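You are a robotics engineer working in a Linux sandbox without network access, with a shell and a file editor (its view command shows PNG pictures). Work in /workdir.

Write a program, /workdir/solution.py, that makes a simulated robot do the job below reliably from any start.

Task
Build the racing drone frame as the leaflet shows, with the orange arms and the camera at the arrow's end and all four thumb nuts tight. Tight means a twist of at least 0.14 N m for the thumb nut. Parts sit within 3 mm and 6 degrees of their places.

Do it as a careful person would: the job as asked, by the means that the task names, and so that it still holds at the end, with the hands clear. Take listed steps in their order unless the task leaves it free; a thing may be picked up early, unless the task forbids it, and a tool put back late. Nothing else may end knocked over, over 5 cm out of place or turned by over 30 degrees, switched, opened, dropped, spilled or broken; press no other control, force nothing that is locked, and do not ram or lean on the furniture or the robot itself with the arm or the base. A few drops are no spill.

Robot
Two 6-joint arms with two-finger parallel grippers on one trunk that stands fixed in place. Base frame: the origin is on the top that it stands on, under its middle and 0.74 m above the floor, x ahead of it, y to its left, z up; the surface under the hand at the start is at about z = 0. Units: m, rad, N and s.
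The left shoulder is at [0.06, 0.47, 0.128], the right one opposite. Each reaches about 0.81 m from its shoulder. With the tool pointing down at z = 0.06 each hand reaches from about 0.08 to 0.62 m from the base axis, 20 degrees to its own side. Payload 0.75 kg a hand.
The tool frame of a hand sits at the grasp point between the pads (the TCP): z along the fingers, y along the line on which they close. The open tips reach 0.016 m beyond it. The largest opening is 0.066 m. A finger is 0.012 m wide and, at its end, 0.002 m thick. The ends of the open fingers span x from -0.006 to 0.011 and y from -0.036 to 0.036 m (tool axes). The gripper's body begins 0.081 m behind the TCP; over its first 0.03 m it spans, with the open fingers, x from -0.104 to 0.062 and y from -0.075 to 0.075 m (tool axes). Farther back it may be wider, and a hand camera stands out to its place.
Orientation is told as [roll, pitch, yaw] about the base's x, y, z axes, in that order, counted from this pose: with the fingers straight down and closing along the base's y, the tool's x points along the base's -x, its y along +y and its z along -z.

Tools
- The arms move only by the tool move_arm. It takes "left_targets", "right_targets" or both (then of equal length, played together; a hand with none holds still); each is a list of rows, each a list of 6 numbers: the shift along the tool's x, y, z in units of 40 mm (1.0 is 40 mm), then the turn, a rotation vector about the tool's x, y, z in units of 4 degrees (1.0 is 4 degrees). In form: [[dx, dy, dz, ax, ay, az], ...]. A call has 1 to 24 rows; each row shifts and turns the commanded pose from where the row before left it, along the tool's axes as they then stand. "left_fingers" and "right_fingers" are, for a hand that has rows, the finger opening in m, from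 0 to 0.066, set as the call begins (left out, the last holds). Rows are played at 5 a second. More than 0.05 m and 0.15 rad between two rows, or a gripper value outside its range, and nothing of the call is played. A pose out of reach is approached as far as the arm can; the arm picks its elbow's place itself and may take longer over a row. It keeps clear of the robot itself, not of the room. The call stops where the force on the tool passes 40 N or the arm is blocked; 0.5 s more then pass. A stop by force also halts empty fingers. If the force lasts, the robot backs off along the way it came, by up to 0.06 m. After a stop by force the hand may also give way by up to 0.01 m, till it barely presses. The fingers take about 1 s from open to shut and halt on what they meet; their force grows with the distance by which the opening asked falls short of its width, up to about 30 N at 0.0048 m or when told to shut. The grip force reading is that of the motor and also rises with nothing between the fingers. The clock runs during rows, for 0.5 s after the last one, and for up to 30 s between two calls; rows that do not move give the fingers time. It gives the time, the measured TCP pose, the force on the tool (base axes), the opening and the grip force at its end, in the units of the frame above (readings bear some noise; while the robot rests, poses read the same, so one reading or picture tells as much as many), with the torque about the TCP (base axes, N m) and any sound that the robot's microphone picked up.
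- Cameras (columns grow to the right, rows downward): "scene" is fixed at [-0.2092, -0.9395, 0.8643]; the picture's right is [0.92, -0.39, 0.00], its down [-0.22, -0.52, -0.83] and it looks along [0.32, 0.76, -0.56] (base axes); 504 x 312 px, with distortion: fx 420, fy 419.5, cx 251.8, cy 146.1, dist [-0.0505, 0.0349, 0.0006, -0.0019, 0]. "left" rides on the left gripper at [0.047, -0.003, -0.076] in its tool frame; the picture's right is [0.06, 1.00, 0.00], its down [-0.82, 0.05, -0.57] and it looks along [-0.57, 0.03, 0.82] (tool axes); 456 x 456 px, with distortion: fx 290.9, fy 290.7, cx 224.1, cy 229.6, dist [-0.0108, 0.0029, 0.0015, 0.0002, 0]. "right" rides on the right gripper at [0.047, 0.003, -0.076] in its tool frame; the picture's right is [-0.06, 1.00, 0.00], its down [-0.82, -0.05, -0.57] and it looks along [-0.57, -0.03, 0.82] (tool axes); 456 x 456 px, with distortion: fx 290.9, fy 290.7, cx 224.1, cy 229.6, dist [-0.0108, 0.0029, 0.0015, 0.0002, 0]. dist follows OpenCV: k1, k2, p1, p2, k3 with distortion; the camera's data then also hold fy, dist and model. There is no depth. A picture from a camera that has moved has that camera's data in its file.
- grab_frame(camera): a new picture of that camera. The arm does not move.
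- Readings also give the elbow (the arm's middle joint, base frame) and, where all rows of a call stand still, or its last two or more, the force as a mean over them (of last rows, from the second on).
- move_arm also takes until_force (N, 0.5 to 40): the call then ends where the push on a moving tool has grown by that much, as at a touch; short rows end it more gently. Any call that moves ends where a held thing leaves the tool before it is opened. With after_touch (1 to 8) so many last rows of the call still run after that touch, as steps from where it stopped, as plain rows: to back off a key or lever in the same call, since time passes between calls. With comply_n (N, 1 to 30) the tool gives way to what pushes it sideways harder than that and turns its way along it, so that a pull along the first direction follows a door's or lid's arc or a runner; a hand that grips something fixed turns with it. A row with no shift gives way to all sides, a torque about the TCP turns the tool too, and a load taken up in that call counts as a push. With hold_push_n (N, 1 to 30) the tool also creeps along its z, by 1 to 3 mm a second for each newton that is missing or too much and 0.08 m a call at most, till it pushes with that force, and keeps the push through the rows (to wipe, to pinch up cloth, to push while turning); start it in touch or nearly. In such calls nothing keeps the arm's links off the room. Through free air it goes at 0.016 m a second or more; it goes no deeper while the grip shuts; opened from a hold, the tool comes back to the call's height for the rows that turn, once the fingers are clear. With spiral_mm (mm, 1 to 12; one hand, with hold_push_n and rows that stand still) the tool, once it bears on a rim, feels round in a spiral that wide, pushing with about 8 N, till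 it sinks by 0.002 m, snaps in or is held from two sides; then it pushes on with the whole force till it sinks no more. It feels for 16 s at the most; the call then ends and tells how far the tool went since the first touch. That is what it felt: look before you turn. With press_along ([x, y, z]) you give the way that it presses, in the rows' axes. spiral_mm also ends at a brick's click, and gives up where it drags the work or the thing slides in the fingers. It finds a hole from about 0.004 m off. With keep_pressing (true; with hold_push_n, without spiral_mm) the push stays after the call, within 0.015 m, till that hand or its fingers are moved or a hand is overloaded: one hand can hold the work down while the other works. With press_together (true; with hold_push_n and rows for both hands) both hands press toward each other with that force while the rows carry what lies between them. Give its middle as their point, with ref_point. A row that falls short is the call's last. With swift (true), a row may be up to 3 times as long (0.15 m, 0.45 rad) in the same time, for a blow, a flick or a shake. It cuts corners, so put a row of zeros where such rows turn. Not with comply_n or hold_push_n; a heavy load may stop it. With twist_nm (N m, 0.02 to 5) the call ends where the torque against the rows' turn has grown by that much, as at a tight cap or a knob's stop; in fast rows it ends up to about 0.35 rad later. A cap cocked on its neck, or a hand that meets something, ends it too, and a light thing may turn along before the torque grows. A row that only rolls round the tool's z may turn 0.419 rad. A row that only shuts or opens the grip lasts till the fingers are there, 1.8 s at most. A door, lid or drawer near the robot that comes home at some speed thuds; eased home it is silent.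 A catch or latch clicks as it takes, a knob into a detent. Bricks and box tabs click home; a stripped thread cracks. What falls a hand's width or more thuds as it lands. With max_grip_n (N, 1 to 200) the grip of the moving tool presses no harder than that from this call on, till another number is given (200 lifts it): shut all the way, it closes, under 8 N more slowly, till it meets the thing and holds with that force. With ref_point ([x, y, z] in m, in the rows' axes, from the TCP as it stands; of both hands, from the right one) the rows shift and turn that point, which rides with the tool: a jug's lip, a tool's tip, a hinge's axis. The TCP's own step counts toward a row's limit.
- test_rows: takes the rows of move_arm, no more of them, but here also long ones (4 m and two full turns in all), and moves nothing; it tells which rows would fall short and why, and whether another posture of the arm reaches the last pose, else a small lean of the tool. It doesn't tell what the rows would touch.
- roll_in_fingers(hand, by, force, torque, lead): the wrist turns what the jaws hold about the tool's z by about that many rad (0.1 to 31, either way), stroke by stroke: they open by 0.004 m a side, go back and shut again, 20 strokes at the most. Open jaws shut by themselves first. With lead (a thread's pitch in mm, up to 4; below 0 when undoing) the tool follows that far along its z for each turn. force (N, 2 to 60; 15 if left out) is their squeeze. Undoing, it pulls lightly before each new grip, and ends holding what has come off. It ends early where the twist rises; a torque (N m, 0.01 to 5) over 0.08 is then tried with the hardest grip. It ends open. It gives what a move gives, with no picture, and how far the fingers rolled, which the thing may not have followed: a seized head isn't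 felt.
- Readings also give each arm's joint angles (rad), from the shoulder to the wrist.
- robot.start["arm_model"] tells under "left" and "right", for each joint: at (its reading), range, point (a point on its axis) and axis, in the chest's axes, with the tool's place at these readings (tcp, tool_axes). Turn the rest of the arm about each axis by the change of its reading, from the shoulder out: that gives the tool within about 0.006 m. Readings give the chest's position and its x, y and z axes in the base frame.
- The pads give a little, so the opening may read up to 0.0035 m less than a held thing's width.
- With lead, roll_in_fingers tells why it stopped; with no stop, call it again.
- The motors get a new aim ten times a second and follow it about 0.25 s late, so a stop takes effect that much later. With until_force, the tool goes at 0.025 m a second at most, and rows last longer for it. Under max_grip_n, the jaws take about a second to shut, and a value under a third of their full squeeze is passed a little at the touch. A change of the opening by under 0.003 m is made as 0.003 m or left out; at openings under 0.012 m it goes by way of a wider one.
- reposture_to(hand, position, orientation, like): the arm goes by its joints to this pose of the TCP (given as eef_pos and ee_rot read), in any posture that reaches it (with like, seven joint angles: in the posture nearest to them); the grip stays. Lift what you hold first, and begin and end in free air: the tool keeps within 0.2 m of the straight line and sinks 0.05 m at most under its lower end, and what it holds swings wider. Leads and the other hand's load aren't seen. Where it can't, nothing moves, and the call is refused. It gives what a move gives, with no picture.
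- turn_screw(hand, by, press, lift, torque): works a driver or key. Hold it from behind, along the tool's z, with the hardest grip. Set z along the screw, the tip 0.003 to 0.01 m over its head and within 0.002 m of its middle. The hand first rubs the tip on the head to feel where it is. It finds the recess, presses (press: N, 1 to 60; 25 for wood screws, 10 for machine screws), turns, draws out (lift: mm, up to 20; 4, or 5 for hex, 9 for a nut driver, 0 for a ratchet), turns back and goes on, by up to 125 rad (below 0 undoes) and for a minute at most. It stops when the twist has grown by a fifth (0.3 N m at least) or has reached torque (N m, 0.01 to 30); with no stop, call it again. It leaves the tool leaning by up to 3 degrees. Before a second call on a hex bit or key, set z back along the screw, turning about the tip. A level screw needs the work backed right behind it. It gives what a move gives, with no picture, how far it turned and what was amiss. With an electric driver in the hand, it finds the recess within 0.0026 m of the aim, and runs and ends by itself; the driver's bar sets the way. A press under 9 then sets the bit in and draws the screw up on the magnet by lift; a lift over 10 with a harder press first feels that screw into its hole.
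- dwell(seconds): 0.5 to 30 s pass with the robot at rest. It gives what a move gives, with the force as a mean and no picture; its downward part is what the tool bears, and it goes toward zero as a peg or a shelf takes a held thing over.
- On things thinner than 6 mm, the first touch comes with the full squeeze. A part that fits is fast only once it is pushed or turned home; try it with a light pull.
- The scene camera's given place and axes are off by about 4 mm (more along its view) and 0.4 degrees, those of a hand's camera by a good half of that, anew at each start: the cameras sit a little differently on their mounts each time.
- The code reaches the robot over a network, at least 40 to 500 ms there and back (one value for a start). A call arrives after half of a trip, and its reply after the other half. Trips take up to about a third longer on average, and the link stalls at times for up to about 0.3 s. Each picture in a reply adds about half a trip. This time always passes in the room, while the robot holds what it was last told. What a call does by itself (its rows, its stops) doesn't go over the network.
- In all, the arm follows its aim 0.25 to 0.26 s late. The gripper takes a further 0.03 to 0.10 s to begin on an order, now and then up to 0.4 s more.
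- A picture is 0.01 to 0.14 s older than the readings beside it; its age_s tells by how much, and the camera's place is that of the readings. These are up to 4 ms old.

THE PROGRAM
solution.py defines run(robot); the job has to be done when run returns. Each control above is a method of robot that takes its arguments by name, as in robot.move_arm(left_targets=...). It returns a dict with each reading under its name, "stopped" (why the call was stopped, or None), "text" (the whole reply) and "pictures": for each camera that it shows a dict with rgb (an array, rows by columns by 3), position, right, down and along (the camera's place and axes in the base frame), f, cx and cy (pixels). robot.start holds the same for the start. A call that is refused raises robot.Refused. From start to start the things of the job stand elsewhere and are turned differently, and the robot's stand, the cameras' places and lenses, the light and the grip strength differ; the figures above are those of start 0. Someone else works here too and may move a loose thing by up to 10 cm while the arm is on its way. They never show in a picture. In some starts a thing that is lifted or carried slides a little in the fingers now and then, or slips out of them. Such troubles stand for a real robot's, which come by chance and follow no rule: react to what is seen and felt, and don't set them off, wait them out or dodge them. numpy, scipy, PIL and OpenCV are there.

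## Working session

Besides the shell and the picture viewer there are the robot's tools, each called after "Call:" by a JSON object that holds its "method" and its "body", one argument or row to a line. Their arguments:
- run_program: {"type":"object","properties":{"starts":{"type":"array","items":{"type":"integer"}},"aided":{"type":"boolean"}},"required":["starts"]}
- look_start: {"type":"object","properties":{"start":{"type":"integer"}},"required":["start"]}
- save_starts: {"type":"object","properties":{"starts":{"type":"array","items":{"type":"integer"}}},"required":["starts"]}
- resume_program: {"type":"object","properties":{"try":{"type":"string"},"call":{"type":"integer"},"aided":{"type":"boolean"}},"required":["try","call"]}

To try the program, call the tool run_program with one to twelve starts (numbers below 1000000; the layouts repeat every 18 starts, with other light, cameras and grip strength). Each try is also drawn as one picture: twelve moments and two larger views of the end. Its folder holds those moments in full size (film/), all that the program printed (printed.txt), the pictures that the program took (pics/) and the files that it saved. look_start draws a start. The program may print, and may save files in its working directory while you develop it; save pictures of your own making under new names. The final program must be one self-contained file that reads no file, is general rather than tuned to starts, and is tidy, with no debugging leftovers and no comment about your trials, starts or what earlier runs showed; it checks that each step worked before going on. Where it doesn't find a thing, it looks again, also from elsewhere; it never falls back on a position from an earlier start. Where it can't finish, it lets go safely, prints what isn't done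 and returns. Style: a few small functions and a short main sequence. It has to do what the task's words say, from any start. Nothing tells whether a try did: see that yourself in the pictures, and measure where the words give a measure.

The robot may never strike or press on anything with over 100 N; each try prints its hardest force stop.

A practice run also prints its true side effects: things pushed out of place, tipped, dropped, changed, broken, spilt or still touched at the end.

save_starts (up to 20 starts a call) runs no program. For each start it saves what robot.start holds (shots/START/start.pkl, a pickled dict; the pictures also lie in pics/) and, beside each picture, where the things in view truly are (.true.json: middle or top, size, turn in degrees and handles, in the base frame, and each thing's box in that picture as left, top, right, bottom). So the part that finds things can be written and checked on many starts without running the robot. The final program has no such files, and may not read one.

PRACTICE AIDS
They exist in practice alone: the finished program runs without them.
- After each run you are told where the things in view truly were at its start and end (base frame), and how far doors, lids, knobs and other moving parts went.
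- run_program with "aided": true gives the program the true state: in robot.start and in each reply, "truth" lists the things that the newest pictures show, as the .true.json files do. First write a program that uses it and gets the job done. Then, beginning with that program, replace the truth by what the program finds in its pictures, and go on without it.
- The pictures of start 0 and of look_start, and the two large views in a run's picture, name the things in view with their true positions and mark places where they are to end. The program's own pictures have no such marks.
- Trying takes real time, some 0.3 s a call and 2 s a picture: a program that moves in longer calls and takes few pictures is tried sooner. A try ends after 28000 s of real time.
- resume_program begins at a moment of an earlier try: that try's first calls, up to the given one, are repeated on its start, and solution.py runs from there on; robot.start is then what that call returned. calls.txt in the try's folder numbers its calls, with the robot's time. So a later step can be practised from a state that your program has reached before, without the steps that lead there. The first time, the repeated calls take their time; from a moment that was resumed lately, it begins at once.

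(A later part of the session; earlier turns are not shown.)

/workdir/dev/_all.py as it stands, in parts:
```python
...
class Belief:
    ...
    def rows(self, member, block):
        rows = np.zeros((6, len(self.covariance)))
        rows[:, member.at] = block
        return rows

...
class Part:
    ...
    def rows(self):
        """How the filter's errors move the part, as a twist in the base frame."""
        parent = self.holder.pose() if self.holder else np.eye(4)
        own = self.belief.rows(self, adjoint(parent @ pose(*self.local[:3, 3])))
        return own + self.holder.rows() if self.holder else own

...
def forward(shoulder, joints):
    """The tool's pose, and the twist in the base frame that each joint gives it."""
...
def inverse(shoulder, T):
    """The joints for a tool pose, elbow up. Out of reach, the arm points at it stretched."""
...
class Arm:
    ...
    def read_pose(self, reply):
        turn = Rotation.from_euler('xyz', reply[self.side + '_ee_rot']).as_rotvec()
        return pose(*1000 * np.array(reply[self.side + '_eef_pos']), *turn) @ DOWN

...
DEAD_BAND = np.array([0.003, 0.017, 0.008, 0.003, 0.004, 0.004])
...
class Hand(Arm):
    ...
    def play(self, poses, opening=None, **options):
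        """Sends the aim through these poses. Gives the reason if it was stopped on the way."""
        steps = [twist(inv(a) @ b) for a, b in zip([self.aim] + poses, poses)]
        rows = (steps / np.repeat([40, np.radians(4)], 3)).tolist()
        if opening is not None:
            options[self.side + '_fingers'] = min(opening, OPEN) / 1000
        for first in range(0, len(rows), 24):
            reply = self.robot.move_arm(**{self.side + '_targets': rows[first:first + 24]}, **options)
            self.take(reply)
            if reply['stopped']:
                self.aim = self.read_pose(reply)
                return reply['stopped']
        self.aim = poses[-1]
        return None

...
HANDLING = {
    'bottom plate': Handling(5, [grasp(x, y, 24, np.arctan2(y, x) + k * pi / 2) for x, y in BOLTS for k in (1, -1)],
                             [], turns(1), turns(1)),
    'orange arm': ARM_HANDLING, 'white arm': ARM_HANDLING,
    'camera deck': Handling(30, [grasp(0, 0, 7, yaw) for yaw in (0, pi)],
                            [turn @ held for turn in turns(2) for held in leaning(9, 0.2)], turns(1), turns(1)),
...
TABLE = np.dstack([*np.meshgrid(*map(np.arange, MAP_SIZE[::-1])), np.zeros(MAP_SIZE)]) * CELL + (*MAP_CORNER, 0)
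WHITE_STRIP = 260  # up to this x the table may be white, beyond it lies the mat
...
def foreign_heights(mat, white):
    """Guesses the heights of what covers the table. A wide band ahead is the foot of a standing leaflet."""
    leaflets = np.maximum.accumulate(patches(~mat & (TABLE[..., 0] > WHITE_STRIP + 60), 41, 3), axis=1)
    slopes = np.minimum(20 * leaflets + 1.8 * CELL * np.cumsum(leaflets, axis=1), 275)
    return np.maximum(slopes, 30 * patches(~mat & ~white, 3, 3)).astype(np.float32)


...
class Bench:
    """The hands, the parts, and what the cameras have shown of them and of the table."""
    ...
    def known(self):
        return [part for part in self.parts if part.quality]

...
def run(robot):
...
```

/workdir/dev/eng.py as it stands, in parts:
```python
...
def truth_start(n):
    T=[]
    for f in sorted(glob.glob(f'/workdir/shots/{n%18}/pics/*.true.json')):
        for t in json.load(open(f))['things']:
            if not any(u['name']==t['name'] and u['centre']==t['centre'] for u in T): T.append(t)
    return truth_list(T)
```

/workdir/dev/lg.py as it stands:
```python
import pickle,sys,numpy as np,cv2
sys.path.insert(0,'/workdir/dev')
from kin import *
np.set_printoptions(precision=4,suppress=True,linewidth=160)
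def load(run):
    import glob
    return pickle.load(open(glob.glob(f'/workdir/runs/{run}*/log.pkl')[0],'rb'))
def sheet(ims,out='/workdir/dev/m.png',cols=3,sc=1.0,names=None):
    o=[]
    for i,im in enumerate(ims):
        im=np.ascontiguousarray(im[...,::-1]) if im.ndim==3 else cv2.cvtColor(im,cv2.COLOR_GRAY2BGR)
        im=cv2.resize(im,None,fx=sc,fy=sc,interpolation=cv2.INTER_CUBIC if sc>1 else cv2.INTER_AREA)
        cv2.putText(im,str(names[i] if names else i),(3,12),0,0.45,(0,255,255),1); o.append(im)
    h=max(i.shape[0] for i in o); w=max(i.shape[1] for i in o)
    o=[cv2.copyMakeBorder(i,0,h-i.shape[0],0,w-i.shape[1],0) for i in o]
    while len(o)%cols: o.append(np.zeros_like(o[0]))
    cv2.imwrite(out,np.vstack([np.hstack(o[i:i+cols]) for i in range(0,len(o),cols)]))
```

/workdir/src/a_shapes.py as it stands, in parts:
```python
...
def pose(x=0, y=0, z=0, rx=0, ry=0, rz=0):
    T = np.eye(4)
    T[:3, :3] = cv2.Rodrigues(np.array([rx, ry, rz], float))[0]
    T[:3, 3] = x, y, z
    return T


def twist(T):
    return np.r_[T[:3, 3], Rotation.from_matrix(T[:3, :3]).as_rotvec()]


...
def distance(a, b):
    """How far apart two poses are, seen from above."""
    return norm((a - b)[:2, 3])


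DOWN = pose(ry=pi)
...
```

```bash
cd /workdir; cat src/h_plan.py src/i_moves.py
```

```text
# ---------------------------------------------------------------------------------- plans

Plan = namedtuple('Plan', 'part hand alias grasp goal')
CLEARANCE = 11  # how much wider than a part the fingers open


def by_distance(bench, T):
    """The hands, the one with the nearer shoulder first."""
    return sorted(bench.hands, key=lambda hand: distance(T, pose(*hand.shoulder)))


def mounting_hands(bench, kind):
    """The hands that have to reach all seats of a kind."""
    return bench.hands[:1] if kind.endswith('arm') else bench.hands


def room_for(bench, part):
    return Room(bench.heights(part), HANDLING[part.kind].width + CLEARANCE)


def best_plan(bench, part, grasps, goals):
    """The cheapest way to carry a part to one of the goals. Both they and the plan come with their cost."""
    room, plans = room_for(bench, part), []
    for hand in bench.hands:
        for held in grasps:
            taking, alias = cheapest((room.cost(hand, part.pose() @ alias @ held), alias)
                                     for alias in HANDLING[part.kind].aliases)
            if taking < np.inf:
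                leaving, goal = cheapest(goals, lambda goal: room.cost(hand, goal @ held))
                effort = distance(part.pose(), pose(*hand.shoulder)) / 200 + 4 * norm(held[:2, 2])
                plans.append((taking + leaving + effort, Plan(part, hand, alias, held, goal)))
    return cheapest(plans)


def seat_choices(kind, seat):
    """The turns at which a part may go on its seat, as (cost, pose) pairs."""
    if kind in ROUND:
        return [(abs(yaw), seat @ pose(rz=yaw)) for yaw in (0, -0.4, 0.4)]
    return [(0, seat @ alias) for alias in HANDLING[kind].aliases]


def fence_choices(frame, nut):
    """Tool poses astride the motor that lies opposite a nut, leaning away from it, as (cost, pose) pairs."""
    opposite = frame @ pose(rz=np.arctan2(-nut[1, 3], -nut[0, 3]))
    return [(abs(lean - 0.5), opposite @ grasp(124.5, 0, 7, 0, lean)) for lean in (0.5, 0.65, 0.35)]


def site_cost(bench, site, room):
    """How awkward it is to build the frame there."""
    cost = 0
    for kind, seat in STEPS[:5] + STEPS[-4:]:
        for hand in mounting_hands(bench, kind):
            cost += min(extra + room.cost(hand, choice @ held, 20)
                        for extra, choice in seat_choices(kind, site @ seat) for held in HANDLING[kind].grasps)
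        if kind == 'thumb nut':
            hand = by_distance(bench, site @ seat)[1]
            cost += min(extra + room.cost(hand, tool, 20) for extra, tool in fence_choices(site, seat))
    return cost


def choose_site(bench):
    """Where to build: in reach of both hands, with as little as can be in the way."""
    fixed, plate = bench.heights(*bench.parts), bench.frame.pose()
    areas = [footprint(part.shape, part.pose()) for part in bench.loose()]
    sites = [pose(x, y) @ turn for x in range(180, 281, 20) for y in range(-30, 31, 15) for turn in turns(24)]
    options = []
    for site in [plate] + sites:
        taken = footprint(FINISHED, site, 18)
        chores = sum((taken & area).any() for area in areas) + (site is not plate) + 10 * fixed[taken].any()
        options.append((2 * chores + norm(twist(inv(plate) @ site)[3:]) / 4, site))
    room = Room(fixed, 30)
    return cheapest(options, lambda site: site_cost(bench, site, room))[1]


def parking_places(bench, part):
    """Free places on the mat, beside the site, from which the part can be mounted, as (cost, pose) pairs."""
    handling, room = HANDLING[part.kind], room_for(bench, part)
    free = bench.mat & (bench.heights(part) == 0) & ~footprint(FINISHED, bench.site)
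    gaps, places = CELL * cv2.distanceTransform(free.astype(np.uint8), cv2.DIST_L2, 3), []
    for x, y in np.mgrid[120:421:25, -450:451:25].reshape(2, -1).T:
        for place in (pose(x, y) @ turn @ rest for turn in turns(8) for rest in handling.rests[:2]):
            column, row = cells(apply(place, part.shape.edges[::5, :3])).T
            gap = gaps[row, column].min()
            if gap > 20:
                handy = min(room.cost(hand, place @ held, 10)
                            for hand in mounting_hands(bench, part.kind) for held in handling.grasps)
                places.append((handy + (distance(place, part.pose()) + distance(place, bench.site)) / 200
                               + max(45 - gap, 0) / 12, place))
    return places


# ---------------------------------------------------------------------------------- moves

def aloft(hand, tool, height):
    """A pose over this one at that height or more, drawn in to where the arm reaches."""
    T = tool.copy()
    T[2, 3] = max(T[2, 3], height)
    wrist = T[:3, 3] - WRIST_TO_TCP * T[:3, 2] - hand.shoulder
    T[:2, 3] -= wrist[:2] * max(1 - np.sqrt(594 ** 2 - wrist[2] ** 2) / norm(wrist[:2]), 0)
    return T


def travel(bench, hand, goal, opening=None):
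    """Goes up, across by the lowest clear route, and down to the goal."""
    heights, routes = bench.heights(), []
    room = Room(heights + 15 * (heights > 0), OPEN, *(apply(p.local, p.shape.edges[::8, :3]) for p in bench.held(hand)))
    for height in (90, 130, 190):
        start, end = aloft(hand, hand.pose(), height), aloft(hand, goal, height)
        lane = [aloft(hand, pose(np.clip(T[0, 3], 200, 360) - T[0, 3]) @ T, height) for T in (start, end)]
        routes += [(height / 50, [start, end]), (height / 50 + 1, [start, *lane, end])]

    def risk(route):
        return sum(room.cost(hand, T, 30) for a, b in zip(route, route[1:]) for T in leg(hand.shoulder, a, b)) / 3
    hand.go(*cheapest(routes, risk)[1], aloft(hand, goal, 0), opening=opening)


def rest(bench, *hands):
    """Sends hands up to their own sides."""
    for hand in hands:
        goal = pose(260, hand.shoulder[1], 250) @ DOWN
        if norm((hand.pose() - goal)[:3, 3]) > 60:
            travel(bench, hand, goal)


def make_way(bench, hand):
    rest(bench, *(other for other in bench.hands if other is not hand))


def grips(hand, part):
    """Whether the opening fits the part."""
    return -4 < hand.opening - HANDLING[part.kind].width < 2


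def pick(bench, plan):
    """Looks at the part from two heights, grips it, lifts it and sees how it sits in the fingers."""
    part, hand = plan.part, plan.hand
    part.local = part.local @ plan.alias

    def before(gap):
        return part.pose() @ plan.grasp @ pose(z=-gap)
    make_way(bench, hand)
    travel(bench, hand, before(70), OPEN)
    bench.belief.loosen(part, ON_TABLE)
    bench.watch(hand, part)
    hand.go(before(28), opening=HANDLING[part.kind].width + CLEARANCE)
    bench.watch(hand, part)
    hand.go(before(5))
    if hand.settle(before(0), 0.6) > 4:
        raise Setback(f'the fingers do not get around the {part.kind}')
    hand.grip(0)
    if not grips(hand, part):
        part.quality = 0
        raise Setback(f'the fingers missed the {part.kind}')
    local = inv(hand.pose()) @ part.pose()
    local[1, 3] = inv(plan.grasp)[1, 3]
    part.place(hand, local, HELD)
    hand.go(pose(z=25) @ hand.pose())
    bench.watch(hand, part)


def lower(hand, part, goal):
    """Presses the held part lightly down onto its goal. Tells whether it got there."""
    hand.go(pose(z=4) @ goal @ inv(part.local), learn=0.2)
    for push in (2, 4.5, 7):
        hand.go(pose(z=-push) @ goal @ inv(part.local), learn=0)
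        if (part.pose() - goal)[2, 3] < 1.3:
            return True
    return False


def let_go(bench, hand, part, holder, where, sigmas):
    """Opens, draws back and sees that the part has stayed."""
    hand.grip(HANDLING[part.kind].width + CLEARANCE)
    part.place(holder, where, sigmas)
    hand.go(aloft(hand, hand.pose() @ pose(z=-45), 0))
    bench.watch(hand, *filter(None, (holder, part)))


def put(bench, hand, part, goal):
    travel(bench, hand, pose(z=20) @ goal @ inv(part.local))
    bench.watch(hand, part)
    lower(hand, part, goal)
    let_go(bench, hand, part, None, goal, 2 * ON_TABLE)


def carry(bench, plan):
    pick(bench, plan)
    put(bench, plan.hand, plan.part, plan.goal)


def thread_on(bench, hand, part, seat):
    """Feeds the held part over the bolt tips. Tells whether it went on."""
    tips, is_nut = BOLT_TIP - seat[2, 3], part.kind == 'thumb nut'

    def go(height, **options):
        hand.go(bench.frame.pose() @ pose(z=height) @ seat @ inv(part.local), **options)

    def error():
        step = twist(inv(bench.frame.pose() @ seat) @ part.pose())
        return norm(step[:2]) + 30 * abs(step[5]) * (part.kind not in ROUND), step[2]
    go(tips + 14)
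    bench.watch(hand, bench.frame, part)
    go(tips + 7)
    go(tips + 3)
    bench.watch(hand, bench.frame, part)
    for _ in range(5):
        if error()[0] > 0.6:
            go(tips + 2.5)
    go(tips - 2, learn=0.3)
    go(tips - 7, learn=0)
    if error()[1] > tips - (1 if is_nut else 5):
        go(tips - 10, learn=0)
    bench.belief.loosen(bench.frame, ON_TABLE / 4)
    bench.watch(hand, bench.frame, part)
    return error()[0] < 1.2 and error()[1] < tips if is_nut else error()[0] < 2.5 and error()[1] < tips - 4.5


def press_home(bench, hand, part, seat):
    """Slides the held part down the bolts, and swivels it a little if it stays on top of a pin."""
    for swivel in (0, 0, 0.025, -0.025):
        hand.go(bench.frame.pose() @ pose(z=9) @ seat @ inv(part.local), learn=0.3)
        bench.belief.loosen(bench.frame, ON_TABLE / 4)
        bench.watch(hand, bench.frame, part)
        if lower(hand, part, bench.frame.pose() @ seat @ pose(rz=swivel)):
            return


def mount(bench, plan):
    """Brings the held part onto its seat and lets go of it there."""
    part, hand, frame = plan.part, plan.hand, bench.frame
    seat, is_nut = inv(frame.pose()) @ plan.goal, part.kind == 'thumb nut'
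    clear = pose(z=BOLT_TIP - seat[2, 3] + 30) @ plan.goal @ inv(part.local)
    travel(bench, hand, clear @ pose(x=40 * part.kind.endswith('arm')))
    bench.belief.loosen(part, HELD / 3)
    bench.watch(hand, frame, part)
    if not any(thread_on(bench, hand, part, seat) for _ in range(4)):
        raise Setback(f'the {part.kind} does not go over the bolts')
    if not is_nut:
        press_home(bench, hand, part, seat)
    let_go(bench, hand, part, frame, seat @ pose(z=NUT_RISE * is_nut), HELD)
```

```bash
cd /workdir; cat src/j_nuts.py src/k_main.py; cat dev/rec.py; cat dev/t9.py
```

```text
# ---------------------------------------------------------------------------------- thumb nuts

NUT_RISE, PITCH, STROKE = 4.4, 0.8, 5.4  # a nut starts this high over its seat; a stroke is nearly the wrist's range
TIGHT, TIGHT_AT_SLIP = 0.21, 0.165  # N m, with a margin for the noise of the reading


def around_nut(bench, hand, nut, roll):
    """The upright tool pose on a nut, with the wrist at this roll angle."""
    tool = pose(*nut.pose()[:3, 3]) @ HANDLING[nut.kind].grasps[0]
    return tool @ pose(rz=roll - hand.joints_for(tool)[5])


def grip_nut(bench, hand, nut, roll):
    """Opens, winds the wrist back to this roll angle, centres on the nut and grips it."""
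    hand.grip(HANDLING[nut.kind].width + CLEARANCE)
    hand.roll(roll - hand.joints[5])
    bench.belief.loosen(bench.frame, ON_TABLE / 2)
    bench.watch(hand, nut)
    if (hand.pose() - around_nut(bench, hand, nut, roll))[2, 3] > 10:
        hand.go(pose(z=6) @ around_nut(bench, hand, nut, roll))
    hand.settle(around_nut(bench, hand, nut, roll), 0.8)
    hand.grip(0)
    if not grips(hand, nut):
        raise Setback('the fingers missed the thumb nut')


def turn_nut(bench, hand, nut, angle, **options):
    """Turns the gripped nut. Tells whether it went all the way."""
    before = hand.joints[5]
    stopped = hand.roll(angle, PITCH, **options)
    nut.local[2, 3] = max(nut.local[2, 3] - PITCH * (hand.joints[5] - before) / (2 * pi), STEPS[-1][1][2, 3])
    bench.belief.loosen(nut, HELD * (0.1, 0.1, 0.3, 0.1, 0.1, 0))
    if not grips(hand, nut):
        raise Setback('the thumb nut slipped from the fingers')
    return not stopped


def spin_nut(bench, hand, nut):
    """One long stroke. Tells whether the nut ran freely."""
    grip_nut(bench, hand, nut, -STROKE / 2)
    return turn_nut(bench, hand, nut, STROKE, twist_nm=0.1)


def torque_in_steps(hand, step, limit):
    """Makes up to seven small steps, until the torque passes the limit. Gives the last readings' mean."""
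    torques = []
    while len(torques) < 4 or (len(torques) < 7 and np.mean(torques[-4:]) < limit):
        step()
        torques.append(hand.torque)
    return np.mean(torques[-4:])


def screw_down(bench, hand, nut):
    """Runs the nut down in long strokes, and tightens it in short ones with the pads across the fence's push."""
    radial = bench.frame.pose() @ pose(*nut.local[:3, 3], rz=np.arctan2(*nut.local[1::-1, 3])) @ DOWN
    across = (hand.joints_for(radial)[5] + pi / 2) % pi - pi / 2
    idle = np.mean([torque_in_steps(hand, lambda: hand.roll(0.13), np.inf) for _ in range(2)])
    torque = 0
    for _ in range(25):
        if torque < 0.05 and spin_nut(bench, hand, nut):
            continue
        grip_nut(bench, hand, nut, across - 0.45)
        before, torque = torque, torque_in_steps(hand, lambda: turn_nut(bench, hand, nut, 0.13), idle + TIGHT) - idle
        if torque > TIGHT or min(before, torque) > TIGHT_AT_SLIP:
            return
    raise Setback('the thumb nut does not get tight')


def draw_back(hand, opening):
    hand.grip(opening)
    hand.go(aloft(hand, hand.pose() @ pose(z=-50), 0))


def set_fence(bench, hand, nut):
    """Puts a hand loosely astride the motor opposite the nut, which keeps the frame from turning."""
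    room = Room(bench.heights(bench.frame), 50)

    def astride():
        return cheapest(fence_choices(bench.frame.pose(), nut.local), lambda tool: room.cost(hand, tool, 20))[1]
    make_way(bench, hand)
    travel(bench, hand, astride() @ pose(z=-60), 50)
    bench.watch(hand, bench.frame)
    hand.go(astride() @ pose(z=-8))
    if hand.settle(astride(), 1) > 5:
        raise Setback('the fingers do not get around the motor')
    hand.grip(34)


def tighten(bench, nut):
    hand, other = by_distance(bench, nut.pose())
    set_fence(bench, other, nut)
    travel(bench, hand, pose(z=35) @ around_nut(bench, hand, nut, -STROKE / 2), HANDLING[nut.kind].width + CLEARANCE)
    screw_down(bench, hand, nut)
    draw_back(hand, HANDLING[nut.kind].width + CLEARANCE)
    draw_back(other, 50)
    bench.belief.loosen(nut, HELD * (0, 0, 2, 0, 0, 0))
    bench.watch(hand, bench.frame, nut)
    if nut.local[2, 3] > STEPS[-1][1][2, 3] + 2:
        raise Trouble('a thumb nut jams above its seat')


# ---------------------------------------------------------------------------------- the steps

LOOKOUTS = (360, 480, -0.5), (380, 270, -1.05), (360, 180, 0), (180, 60, 2.1), (200, 240, 1.05)


def lookout(x, y, yaw, z=250):
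    return pose(x, y, z, rz=yaw) @ DOWN @ pose(ry=0.26)


def all_lookouts(bench, turn=0.0):
    """Poses from which each hand looks over its half of the table."""
    return [(hand, lookout(x, side * y, side * (yaw + turn))) for hand, side in zip(bench.hands, (1, -1))
            for x, y, yaw in LOOKOUTS]


def survey(bench):
    for hand, tool in all_lookouts(bench):
        make_way(bench, hand)
        hand.go(tool)
        bench.scan(hand, HANDLING, toppled=False)


def find_lost(bench):
    """Looks for each lost part, first around its last place and then all over the table."""
    for part in bench.parts:
        x, y = part.pose()[:2, 3]
        close = [(by_distance(bench, part.pose())[0], lookout(np.clip(x, 170, 380), y, yaw, 190)) for yaw in (0, 1.6, -1.6)]
        wide = sorted(all_lookouts(bench, -0.7) + all_lookouts(bench, 0.7), key=lambda item: distance(item[1], part.pose()))
        for hand, tool in close + wide:
            lost = {other.kind for other in bench.parts if not other.quality}
            if part.kind in lost and Room(bench.heights(), OPEN).cost(hand, aloft(hand, tool, 0)) < 3:
                make_way(bench, hand)
                travel(bench, hand, tool, OPEN)
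                bench.scan(hand, lost, toppled=True)
        if any(other.kind == part.kind and not other.quality for other in bench.parts):
            raise Trouble(f'a {part.kind} is not to be found')


def free_hands(bench):
    """Sets down what a hand still holds, and draws the hands back."""
    for hand in bench.hands:
        for part in bench.held(hand):
            if hand.opening > HANDLING[part.kind].width / 2:
                room = room_for(bench, part)
                put(bench, hand, part, cheapest(parking_places(bench, part),
                                                lambda place: room.cost(hand, place @ inv(part.local), 30))[1])
            else:
                part.holder, part.local, part.quality = None, part.pose(), 0
        if hand.pose()[2, 3] < 100:
            draw_back(hand, hand.opening + CLEARANCE)


def attempt(bench, step, *arguments):
    """Runs a step. After a setback it frees the hands, finds the parts again and starts the step over."""
    for setbacks in range(7):
        try:
            if setbacks:
                free_hands(bench)
            find_lost(bench)
            return step(bench, *arguments)
        except Setback as setback:
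            print(f'Trying again: {setback}.')
    raise Trouble('too many setbacks')


def park(bench, parts):
    """Carries one of these parts to a handy place, or else a neighbour that may be in the fingers' way."""
    neighbours = [other for other in bench.loose() if any(0 < distance(other.pose(), part.pose()) < 130 for part in parts)]
    for part in parts + neighbours:
        handling = HANDLING[part.kind]
        plan = best_plan(bench, part, handling.grasps + handling.other_grasps, parking_places(bench, part))[1]
        if plan:
            return carry(bench, plan)
    raise Trouble(f'a {parts[0].kind} lies where no hand can take it')


def clear_site(bench, margin):
    taken = footprint(FINISHED, bench.site, margin)
    for _ in bench.parts:
        in_the_way = [part for part in bench.loose() if (taken & footprint(part.shape, part.pose())).any()]
        if in_the_way:
            park(bench, in_the_way)


def place_plate(bench):
    """Clears a site that both hands reach well, and moves the bottom plate there."""
    bench.site = choose_site(bench)
    clear_site(bench, 18)
    if not np.allclose(bench.site, bench.frame.pose(), atol=0.1):
        plan = best_plan(bench, bench.frame, HANDLING['bottom plate'].grasps, [(0, bench.site)])[1]
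        if not plan:
            raise Trouble('the bottom plate lies where no hand can take it')
        carry(bench, plan)


def sits_on(bench, part, seat):
    """Whether the part is seen on that seat. A nut counts once it rests on the bolt."""
    errors = [twist(inv(bench.frame.pose() @ seat) @ part.pose() @ alias) for alias in HANDLING[part.kind].aliases]
    limits = np.array([2, 2, 1.6, 0.07, 0.07, 0.2 if part.kind in ROUND else 0.06])
    limits[2] += NUT_RISE * (part.kind == 'thumb nut')
    return any((abs(error) < limits).all() for error in errors)


def plan_mount(bench, kind, seat):
    """Chooses the handiest part of a kind. If none can go straight to the seat, one is shifted first."""
    for _ in range(5):
        goals = seat_choices(kind, bench.frame.pose() @ seat)
        plan = cheapest(best_plan(bench, part, HANDLING[kind].grasps, goals) for part in bench.loose(kind))[1]
        if plan:
            return plan
        park(bench, bench.loose(kind))
    raise Trouble(f'no hand can bring a {kind} to its seat')


def fit_part(bench, kind, seat):
    """Puts a part of this kind on its seat. A nut also gets its first turn."""
    if not any(sits_on(bench, part, seat) for part in bench.loose(kind)):
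        bench.site = bench.frame.pose()
        clear_site(bench, 6)
        plan = plan_mount(bench, kind, seat)
        choice = inv(bench.frame.pose()) @ plan.goal
        pick(bench, plan)
        mount(bench, plan._replace(goal=bench.frame.pose() @ choice))
    part = next((part for part in bench.loose(kind) if sits_on(bench, part, seat)), None)
    if not part:
        raise Setback(f'the {kind} is not down on its seat')
    if kind == 'thumb nut':
        hand = min(bench.hands, key=lambda hand: distance(hand.pose(), part.pose()))
        travel(bench, hand, pose(z=35) @ around_nut(bench, hand, part, -STROKE / 2))
        spin_nut(bench, hand, part)
        draw_back(hand, HANDLING[kind].width + CLEARANCE)
        bench.nuts.append(part)
    else:
        bench.parts.remove(part)
        bench.frame.shape = Shape(bench.frame.shape.solids + placed(part.shape.solids, seat), trusted=76)


def run(robot):
    bench = Bench(robot)
    to_do = [('place the bottom plate', place_plate), *((f'fit a {kind}', fit_part, kind, seat) for kind, seat in STEPS),
             *(('tighten a thumb nut', lambda bench, k: tighten(bench, bench.nuts[k]), k) for k in range(4))]
    try:
        survey(bench)
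        while to_do:
            attempt(bench, *to_do[0][1:])
            to_do.pop(0)
        rest(bench, *bench.hands)
        print('The frame is built and its four thumb nuts are tight.')
    except (Trouble, Setback, robot.Refused) as trouble:
        print(f'Giving up: {trouble}. Not done: {", ".join(step[0] for step in to_do)}.')
        with suppress(Trouble, Setback, robot.Refused):
            free_hands(bench)
            rest(bench, *bench.hands)

# ---- dev only
import pickle, time, traceback
np.set_printoptions(precision=2,suppress=True,linewidth=170)
class Rec:
    def __init__(s,robot): s.r=robot; s.start=robot.start; s.log=[]; s.Refused=robot.Refused; s.t0=time.time()
    def __getattr__(s,name):
        f=getattr(s.r,name)
        def g(**k):
            r=f(**k); s.log.append((name,k,r)); return r
        return g
    def dump(s):
        pickle.dump((s.start,s.log),open('log.pkl','wb')); print('calls',len(s.log),'pics',sum(e[0]=='grab_frame' for e in s.log),'real',round(time.time()-s.t0),'cpu',round(time.process_time()))
def note(name,*a):
    def f(x):
        if isinstance(x,np.ndarray) and len(x)==6 and abs(x[3:]).max()<0.8: return '[%5.1f %5.1f %5.1f |%4.0f %4.0f %4.0f]'%(*x[:3],*x[3:]*1e3)
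        return '%.2f'%x if isinstance(x,float) else str(x)
    print('  %-6s'%name,*map(f,a))
from eng import *
class Fake:
    def __init__(s,st,L): s.start=st; s.L=L; s.i=0
def replay_survey(run):
    st,L=load(run); r=Fake(st,L); b=Bench(r); H={h.side:h for h in b.hands}; T={}
    for name,k,rep in L:
        for t in rep.get('truth',[]): T.setdefault((t['name'],tuple(t['centre'])),t)
    T=[t for t in truth_list(list(T.values())) if t[0]!='leaflet']
    for name,k,rep in L:
        if name=='move_arm': H['left' if 'left_targets' in k else 'right'].take(rep)
        else:
            r.grab_frame=lambda camera: rep
            b.scan(H[k['camera']],HANDLING,False)
    return b,T
def map_image(b):
    h=b.heights(); im=np.zeros((*MAP_SIZE,3),np.uint8); im[b.mat]=(60,90,160); im[h>0]=np.c_[np.clip(80+h[h>0],0,255),np.clip(60+h[h>0]/2,0,255),0*h[h>0]]
    for p in b.known(): im[footprint(p.shape,p.pose())]=(0,255,0)
    return im[::-1]
if __name__=='__main__':
  ims=[]
  for run in sys.argv[1:]:
    t0=time.time(); b,T=replay_survey(run); out=[]
    for k,Y in T:
        p=min([p for p in b.parts if p.kind==k],key=lambda p:distance(p.pose(),Y))
        out.append('%s %.0f/%.2f'%(k[:3],distance(p.pose(),Y),p.quality))
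    out+=['EXTRA %s %s %.2f'%(p.kind,p.pose()[:2,3].round(),p.quality) for p in b.parts if min(distance(p.pose(),Y) for k,Y in T if k==p.kind)>14]
    print(run,'%.0fs'%(time.time()-t0),' '.join(out)); ims.append(map_image(b))
  sheet(ims,cols=5,out='/workdir/dev/m_%s.png'%sys.argv[1][-1])
```

```bash
cd /workdir; cat dev/eng.py; cat dev/mk.py; cat dev/t10.py; ls runs; ls runs/009_start100; tail -60 solution.py
```

```text
import glob,pickle,json,time,sys
_src=''.join(open(f).read() for f in sorted(glob.glob('/workdir/src/[a-z]_*.py')))
open('/workdir/dev/_all.py','w').write(_src)
exec(compile(_src,'/workdir/dev/_all.py','exec'))
from lg import sheet,load
np.set_printoptions(precision=3,suppress=True,linewidth=170)
def overlay(view,items,up,sc=2,crop=False):
    im=cv2.resize(np.clip(view.rgb,0,255).astype(np.uint8),None,fx=sc,fy=sc,interpolation=cv2.INTER_CUBIC); U=[]
    for i,(shape,Z) in enumerate(items):
        e=outline(view,shape,Z,items[:i]+items[i+1:],up)
        if not len(e.points): continue
        off,cl=edge_offsets(view,e,Z,2); u=view.pixels(apply(Z,e.points)); U.append(u)
        for p,o,c in zip(u,off,cl): cv2.circle(im,tuple((((p+.5)*sc-.5)*16).astype(int)),12,(0,255,0) if c>.4 and abs(o)<0.9 else (255,0,0),-1,cv2.LINE_AA,4)
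    if crop and U:
        lo=np.clip(U[0].min(0)-10,0,456).astype(int)*sc; hi=np.clip(U[0].max(0)+10,0,456).astype(int)*sc; im=im[lo[1]:hi[1],lo[0]:hi[0]]
    return im
def truth_pose(t,kind):
    x,y=np.array(t['centre'][:2])*1e3; a=np.radians(t['yaw'])
    if kind=='bottom plate': return pose(x,y,rz=a-pi/2)@pose(-16)
    if kind=='camera deck': return pose(x,y,rz=a-pi/2)@pose(-9)
    if kind.endswith('arm'): return pose(x,y,rz=a)@pose(-34,0,1)@pose(ry=-0.03)
    if kind=='leaflet': return pose(x,y,rz=a+pi/2)
    return pose(x,y,rz=a)
def truth_list(things):
    arms=sorted([t for t in things if t['name']=='motor arm'],key=lambda t:t['centre'][0]); out=[]
    for t in things:
        k=t['name']
        if k=='motor arm': k='orange arm' if arms.index(t)<2 else 'white arm'
        if k=='racing frame leaflet': k='leaflet'
        if k in SHAPES: out.append((k,truth_pose(t,k)))
    return out
def truth_start(n):
    T=[]
    for f in sorted(glob.glob(f'/workdir/shots/{n%18}/pics/*.true.json')):
        for t in json.load(open(f))['things']:
            if not any(u['name']==t['name'] and u['centre']==t['centre'] for u in T): T.append(t)
    return truth_list(T)
from eng import *
LAY=[[(k,twist(T).round(4).tolist()) for k,T in truth_start(n) if k!='leaflet'] for n in range(18)]
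open('/workdir/dev/lay.py','w').write('LAY='+repr(LAY)+'''
def setup(robot):
    b=Bench(robot); pts=np.array([t['centre'][:2] for t in robot.start['truth']])*1e3
    lay=min(LAY,key=lambda l:sum(min(norm(pts-t[:2],axis=1).min(),30) for k,t in l if k in('spacer','thumb nut','top plate')))
    b.parts=[Part(b.belief,k,pose(*t)) for k,t in lay]; b.frame=[p for p in b.parts if p.kind=='bottom plate'][0]; return b
''')
from t9 import *
import t9,eng
run,kind=sys.argv[1],sys.argv[2]
st,L=load(run); r=Fake(st,L); b=Bench(r); H={h.side:h for h in b.hands}; ims=[]
for name,k,rep in L:
    if name=='move_arm': H['left' if 'left_targets' in k else 'right'].take(rep)
    else:
        r.grab_frame=lambda camera: rep; h=H[k['camera']]
        b.scan(h,[kind] if len(sys.argv)>3 else HANDLING,False)
        v=h.view(); C=h.camera(); m=colour_masks(v); items=[]
        for sc,X in sightings(v,m,C,SHAPES[kind],HANDLING[kind].rests[0],1 if kind in ROUND else 48):
            f=fit(v,SHAPES[kind],inv(C)@X,SIGHTING_ERROR,[],C[2,:3])
            if f: print(len(ims),'%.2f/%.2f'%(sc,f.match),twist(X)[[0,1,5]],twist(inv(X)@C@f.pose)); items.append((SHAPES[kind],f.pose))
        ims.append(overlay(v,items,C[2,:3],sc=1))
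sheet(ims,cols=5,sc=0.8)
002_start1
003_start0
004_start2
005_start2
006_start5
007_start2
007_start20
008_start3
008_start8
009_start100
009_start101
009_start102
009_start103
009_start104
009_start105
009_start106
009_start107
009_start108
010_start5
010_start9
011_start9
012_start9
013_start9
014_start9
015_start9
016_start9
017_start9
018_start9
calls.txt
film
film.png
log.pkl
pics
printed.txt
solution.py

# ---- dev only
import pickle, time, traceback
np.set_printoptions(precision=2,suppress=True,linewidth=170)
class Rec:
    def __init__(s,robot): s.r=robot; s.start=robot.start; s.log=[]; s.Refused=robot.Refused; s.t0=time.time()
    def __getattr__(s,name):
        f=getattr(s.r,name)
        def g(**k):
            r=f(**k); s.log.append((name,k,r)); return r
        return g
    def dump(s):
        pickle.dump((s.start,s.log),open('log.pkl','wb')); print('calls',len(s.log),'pics',sum(e[0]=='grab_frame' for e in s.log),'real',round(time.time()-s.t0),'cpu',round(time.process_time()))
def note(name,*a):
    def f(x):
        if isinstance(x,np.ndarray) and len(x)==6 and abs(x[3:]).max()<0.8: return '[%5.1f %5.1f %5.1f |%4.0f %4.0f %4.0f]'%(*x[:3],*x[3:]*1e3)
        return '%.2f'%x if isinstance(x,float) else str(x)
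    print('  %-6s'%name,*map(f,a))
def tr(robot,side='right'):
    r=[e[2] for e in robot.log if e[0]=='grab_frame'][-1]
    print('     ',[(t['name'],t['centre'],t['yaw']) for t in r['truth'] if t['name'] in('thumb nut','top plate') and t['centre'][2]>0.03])
def sh(n,robot,s):
    r=[e[2] for e in robot.log if e[0]!='grab_frame'][-1]
    print(n,r['time'],r[s+'_eef_pos'],'Tz',r[s+'_torque'][2],'w',r[s+'_grip_width'],'q',r[s+'_joint angles'][-1],r['stopped'] and r['stopped'][:60],[(k[:50],str(v)[:40]) for k,v in r.items() if v and k not in('text','pictures','truth','time','stopped') and not k.startswith(('left','chest','right','stopped'))]); return r
def roll(hand,to,step=0.41,**k):
    by=to-inverse(hand.shoulder,hand.aim)[5]; n=int(abs(by)/step)+1
    return hand.play([hand.aim@pose(rz=by*(i+1)/n) for i in range(n)],**k)
def fresh(robot):
    robot.start=dict(robot.start,pictures={s:robot.grab_frame(camera=s)['pictures'][s] for s in('left','right')})
    b=Bench(robot); b.frame=Part(b.belief,'bottom plate',pose(217,10.5,rz=np.radians(181))); b.parts=[b.frame]
    b.frame.shape=Shape(bottom_plate()+[s for k,seat in STEPS[:10] for s in placed(SHAPES[k].solids,seat)],76)
    b.parts+=[Part(b.belief,'thumb nut',pose(*p)) for p in[(356,-182),(203,-273),(424,-156),(303,-166)]]
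    return b
def run(robot):
    robot=Rec(robot)
    try:
        b=fresh(robot); h=b.hands[1]; note('frame',b.look(h,b.frame)[b.frame]); kind,seat=STEPS[10]; p=b.parts[3]; F=b.frame.pose()
        pl=best_plan(b,p,HANDLING[kind].grasps,[(c,F@s) for c,s in seat_choices(kind,seat)]); seat=inv(F)@pl.goal
        pick(b,pl,p); mount(b,pl,p,seat); tr(robot); let_go(b,h,p,p.pose()); b.parts.remove(p); b.look(h); tr(robot)
        o=b.hands[0]; on=b.frame.pose()@seat
        room=Room(np.maximum(relief([(Shape([solid('dark',disc(135),0,900)]),on)]+ROBOT_PARTS+[(q.shape,q.pose()) for q in b.parts[1:]]),0),47)
        motor=b.frame.pose()@pose(*-seat[:2,3]*124.5/45.25)
        g=grasp(0,0,7,np.arctan2(*-seat[1::-1,3]),0.5); print('hold',room.cost(o,motor@g))
        travel(o,motor@g@pose(z=-60),50); b.look(o); o.go(motor@g@pose(z=-8)); settle(o,motor@g,1); o.grip(34); print('motor',o.opening); b.look(o)
        b.belief.loosen(b.frame,[2,2,0,0,0,.02])
        for i in range(9):
            h.grip(30); b.belief.loosen(b.frame,[.7,.7,0,0,0,.01])
            roll(h,-2.7); s=b.look(h,b.frame); tr(robot)
            on=b.frame.pose()@seat; note('nut',s[b.frame],(inv(on)@h.tool())[:3,3])
            goal=on@grasp(0,0,6); goal=goal@pose(rz=-2.7-h.joints_for(goal)[5]); h.go(goal)
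            if i==0: b.look(h,b.frame); on=b.frame.pose()@seat; goal=on@grasp(0,0,6); goal=goal@pose(rz=-2.7-h.joints_for(goal)[5]); settle(h,goal,.7)
            h.grip(0); print('     shut',(inv(on)@h.tool())[:3,3],len(robot.log)); ok=roll(h,2.7,twist_nm=0.15); sh('turn',robot,'right')
            if not ok: break
        b.look(h); tr(robot)
        for i in range(30):
            if h.joints[5]>2.6: h.grip(30); roll(h,-2.7); h.grip(0)
            h.play([h.aim@pose(rz=0.125),h.aim@pose(rz=0.25)]); r=sh('more',robot,'right')
            if i%4==3: b.look(h); tr(robot)
    except Exception: traceback.print_exc()
    robot.dump()
```

```bash
cd /workdir; cat > dev/dry.py <<'EOF'
# dry run: perfect kinematics, oracle vision; checks the flow and planning on all layouts
from eng import *
import eng
G=eng.__dict__
def leaflet_pose(n):
    for f in sorted(glob.glob(f'/workdir/shots/{n%18}/pics/*.true.json')):
        for t in json.load(open(f))['things']:
            if 'leaflet' in t['name']: return t
class Dry:
    class Refused(Exception): pass
    def __init__(s,n):
        s.start=pickle.load(open(f'/workdir/shots/{n}/start.pkl','rb')); s.state={k:v for k,v in s.start.items()}; s.calls=0; s.rows=0; s.b=None; s.spin={}
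    def move_arm(s,**k):
        side='left' if 'left_targets' in k else 'right'; h=[h for h in s.b.hands if h.side==side][0]
        T=h.read_pose(s.state); rows=np.array(k[side+'_targets'])*np.repeat([40,np.radians(4)],3); s.calls+=1; s.rows+=len(rows); stop=None
        assert 0<len(rows)<=24
        for r in rows:
            roll=norm(r[3:5])<1e-6
            assert norm(r[:3])<=50 and norm(r[3:])<=(0.419 if roll else 0.15),r
            T=T@pose(*r)
            q=inverse(h.shoulder,T); err=norm((forward(h.shoulder,q)[0]-T)[:3,3])
            if err>3 or (q<h.limits[:,0]-.02).any() or (q>h.limits[:,1]+.02).any(): print('   LIMIT',side,q,err,sys._getframe(3).f_code.co_name,sys._getframe(4).f_code.co_name)
        s.state[side+'_eef_pos']=T[:3,3]/1e3; s.state[side+'_ee_rot']=Rotation.from_matrix((T@inv(DOWN))[:3,:3]).as_euler('xyz')
        if side+'_fingers' in k:
            w=k[side+'_fingers']*1e3
            if w==0:
                p=min(s.b.known(),key=lambda p:min(distance(p.pose()@g,T) for g in HANDLING[p.kind].grasps)); w=HANDLING[p.kind].width-1; s.cur=p
            s.state[side+'_grip_width']=w/1e3
        tq=0
        if s.state[side+'_grip_width']<0.02 and getattr(s,'cur',None) in s.b.parts and s.cur.kind=='thumb nut' and s.cur.holder is s.b.frame:
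            s.spin[s.cur]=s.spin.get(s.cur,0)+rows[:,5].sum(); tq=np.clip(0.17*(s.spin[s.cur]-37),0,.28)
            if tq>0 and 'twist_nm' in k: stop='torque'
        s.state[side+'_torque']=-T[:3,2]*tq
        return dict(s.state,stopped=stop)
def dry(n,verbose=False):
    r=Dry(n); pics=[0]; log=[]
    Bench.measure=lambda *a,**k:1.0
    def watch(b,hand,*parts): pics[0]+=1
    Bench.watch=watch
    def survey(b):
        r.b=b
        for k,T in truth_start(n):
            if k=='leaflet': continue
            p=next(p for p in b.parts if p.kind==k and not p.quality); p.local=T; p.quality=1
        t=leaflet_pose(n); c=np.array(t['centre'][:2])*1e3
        b.mat=(TABLE[...,0]>WHITE_STRIP-130)&(TABLE[...,0]<c[0]-70)&(abs(TABLE[...,1])<500)
        b.foreign=foreign_heights(~((TABLE[...,0]>c[0]-70)&(abs(TABLE[...,1]-c[1])<150)),TABLE[...,0]<WHITE_STRIP)
    G['survey']=survey
    def carry(b,plan):
        log.append('%s:%s'%(plan.hand.side[0],plan.part.kind[:3])); C(b,plan)
    def pick(b,plan):
        log.append(plan.hand.side[0]); P(b,plan)
    G['carry']=carry; G['pick']=pick
    t0=time.process_time(); run(r)
    print(n,'cpu %.0f calls %d rows %d pics %d'%(time.process_time()-t0,r.calls,r.rows,pics[0]),'site',twist(r.b.frame.pose())[[0,1,5]].round(1),' '.join(log))
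C,P=carry,pick
if __name__=='__main__':
    for n in sys.argv[1:]: dry(int(n))
EOF
cd dev; export OMP_NUM_THREADS=1 OPENBLAS_NUM_THREADS=1; python -c "
import json,glob
for n in range(3):
  for t in json.load(open(f'/workdir/shots/{n}/pics/000_scene.true.json'))['things']:
    if 'leaf' in t['name']: print(t)
"; time python dry.py 9 2>&1 | tail -30
```

```text
{'name': 'racing frame leaflet', 'centre': [0.604, 0.063, 0.133], 'size': [0.42, 0.193, 0.265], 'yaw': -92.0, 'tilt': 0, 'foot_top_z': [0.0, 0.265], 'box': [306, 59, 420, 194]}
{'name': 'racing frame leaflet', 'centre': [0.546, 0.186, 0.133], 'size': [0.42, 0.193, 0.265], 'yaw': -90.0, 'tilt': 0, 'foot_top_z': [0.0, 0.265], 'box': [254, 8, 377, 142]}
Traceback (most recent call last):
  File "/workdir/dev/dry.py", line 58, in <module>
    for n in sys.argv[1:]: dry(int(n))
                           ~~~^^^^^^^^
  File "/workdir/dev/dry.py", line 54, in dry
    t0=time.process_time(); run(r)
                            ~~~^^^
  File "/workdir/dev/_all.py", line 1437, in run
    survey(bench)
    ~~~~~~^^^^^^^
  File "/workdir/dev/dry.py", line 45, in survey
    t=leaflet_pose(n); c=np.array(t['centre'][:2])*1e3
                                  ~^^^^^^^^^^
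TypeError: 'NoneType' object is not subscriptable
real	0m1.343s
user	0m1.209s
sys	0m0.076s
```

```bash
cd /workdir/dev; export OMP_NUM_THREADS=1 OPENBLAS_NUM_THREADS=1; sed -i "s/        t=leaflet_pose(n); c=/        t=leaflet_pose(n) or dict(centre=[.6,0]); c=/; s/TABLE\[...,0\]<c\[0\]-70/TABLE[...,0]<c[0]-96/; s/(TABLE\[...,0\]>c\[0\]-70)&(abs(TABLE\[...,1\]-c\[1\])<150)/(TABLE[...,0]>c[0]-96)\&(abs(TABLE[...,1]-c[1])<210)/" dry.py; time python dry.py 9 0 2>&1 | tail -30
```

```text
Trying again: the fingers do not get around the top plate.
Trying again: the fingers do not get around the top plate.
Trying again: the fingers do not get around the top plate.
Trying again: the fingers do not get around the top plate.
Trying again: the fingers do not get around the top plate.
Trying again: the fingers do not get around the top plate.
Trying again: the fingers do not get around the top plate.
Giving up: too many setbacks. Not done: place the bottom plate, fit a orange arm, fit a orange arm, fit a white arm, fit a white arm, fit a camera deck, fit a spacer, fit a spacer, fit a spacer, fit a spacer, fit a top plate, fit a thumb nut, fit a thumb nut, fit a thumb nut, fit a thumb nut, tighten a thumb nut, tighten a thumb nut, tighten a thumb nut, tighten a thumb nut.
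9 cpu 38 calls 66 rows 147 pics 14 site [291.9 149.4  -3.1] r:top r r:top r r:top r r:top r r:top r r:top r r:top r
Trying again: the fingers do not get around the top plate.
Trying again: the fingers do not get around the top plate.
Trying again: the fingers do not get around the top plate.
Trying again: the fingers do not get around the top plate.
Trying again: the fingers do not get around the top plate.
Trying again: the fingers do not get around the top plate.
Trying again: the fingers do not get around the top plate.
Giving up: too many setbacks. Not done: place the bottom plate, fit a orange arm, fit a orange arm, fit a white arm, fit a white arm, fit a camera deck, fit a spacer, fit a spacer, fit a spacer, fit a spacer, fit a top plate, fit a thumb nut, fit a thumb nut, fit a thumb nut, fit a thumb nut, tighten a thumb nut, tighten a thumb nut, tighten a thumb nut, tighten a thumb nut.
0 cpu 41 calls 77 rows 153 pics 19 site [116.1 226.7  -1.8] l:cam l l:top l l:top l l:top l l:top l l:top l l:top l l:top l
real	1m21.317s
user	1m20.746s
sys	0m0.181s
```

```bash
cd /workdir/dev; export OMP_NUM_THREADS=1 OPENBLAS_NUM_THREADS=1; python - <<'EOF'
s=open('dry.py').read()
s=s.replace("T=h.read_pose(s.state); rows","T=s.aim.get(side,h.read_pose(s.state)); qa=inverse(h.shoulder,h.read_pose(s.state)); rows").replace("s.spin={}","s.spin={}; s.aim={}")
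s=s.replace("            if err>3 or","            qa=np.clip(qa,q-DEAD_BAND,q+DEAD_BAND)\n            if err>3 or")
s=s.replace("        s.state[side+'_eef_pos']","        s.aim[side]=T; T=forward(h.shoulder,qa)[0]\n        s.state[side+'_eef_pos']")
s=s.replace("stop='torque'","stop='torque'; s.aim[side]=T")
open('dry.py','w').write(s)
EOF
time python -m cProfile -s cumtime dry.py 9 2>&1 | head -50 | cut -c1-220
```

```text
Trying again: the fingers missed the thumb nut.
Trying again: the fingers missed the thumb nut.
Trying again: the fingers missed the thumb nut.
Trying again: the fingers missed the thumb nut.
Trying again: the fingers missed the thumb nut.
Trying again: the fingers missed the thumb nut.
Trying again: the fingers missed the thumb nut.
Giving up: too many setbacks. Not done: fit a thumb nut, fit a thumb nut, fit a thumb nut, fit a thumb nut, tighten a thumb nut, tighten a thumb nut, tighten a thumb nut, tighten a thumb nut.
9 cpu 23 calls 295 rows 1055 pics 120 site [220.   15.    3.1] r:top r l:bot l l l l l l r r r r:spa r l r r
         12813361 function calls (12786190 primitive calls) in 25.470 seconds

   Ordered by: cumulative time

   ncalls  tottime  percall  cumtime  percall filename:lineno(function)
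    381/1    0.010    0.000   25.474   25.474 {built-in method builtins.exec}
        1    0.000    0.000   25.474   25.474 dry.py:1(<module>)
        1    0.000    0.000   23.487   23.487 dry.py:37(dry)
        1    0.000    0.000   23.484   23.484 _all.py:1432(run)
       12    0.001    0.000   23.169    1.931 _all.py:1347(attempt)
       17    0.008    0.000   15.314    0.901 _all.py:1409(fit_part)
        1    0.000    0.000    7.511    7.511 _all.py:1379(place_plate)
       41    0.065    0.002    6.206    0.151 _all.py:1054(travel)
        1    0.166    0.166    5.926    5.926 _all.py:1012(choose_site)
        2    0.002    0.001    5.535    2.767 _all.py:1360(park)
     2059    0.143    0.000    4.949    0.002 _all.py:707(footprint)
       11    0.000    0.000    4.867    0.442 _all.py:1398(plan_mount)
        2    0.218    0.109    4.458    2.229 _all.py:1026(parking_places)
    13993    0.489    0.000    4.234    0.000 _all.py:737(cost)
     4713    0.589    0.000    4.186    0.001 _all.py:466(forward)
       23    0.046    0.002    4.114    0.179 _all.py:138(__init__)
       14    0.000    0.000    4.000    0.286 dry.py:53(pick)
       14    0.014    0.001    3.999    0.286 _all.py:1085(pick)
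      227    0.020    0.000    3.997    0.018 _all.py:598(go)
      634    0.457    0.001    3.877    0.006 _all.py:115(edge_samples)
     2131    0.254    0.000    3.765    0.002 _all.py:693(relief)
      389    0.073    0.000    3.622    0.009 _all.py:544(leg)
  196/104    0.008    0.000    3.484    0.034 _all.py:747(cheapest)
29056/17384    0.033    0.000    3.413    0.000 {built-in method builtins.min}
   158245    2.506    0.000    3.410    0.000 _index_tricks_impl.py:344(__getitem__)
    16179    0.054    0.000    3.045    0.000 _all.py:1036(<genexpr>)
       11    0.009    0.001    2.957    0.269 _all.py:1179(mount)
      781    0.030    0.000    2.948    0.004 {built-in method builtins.sum}
   135359    0.755    0.000    2.918    0.000 _all.py:27(pose)
       56    0.009    0.000    2.891    0.052 __init__.py:1(<module>)
    26401    1.131    0.000    2.667    0.000 _all.py:475(inverse)
       60    0.001    0.000    2.553    0.043 _all.py:1063(risk)
     1222    0.005    0.000    2.551    0.002 _all.py:1064(<genexpr>)
      283    0.023    0.000    2.168    0.008 _all.py:583(play)
    29699    0.679    0.000    2.167    0.000 numeric.py:1556(cross)
    21269    0.059    0.000    2.133    0.000 _all.py:569(joints_for)
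real	0m25.920s
user	0m25.267s
sys	0m0.302s
```

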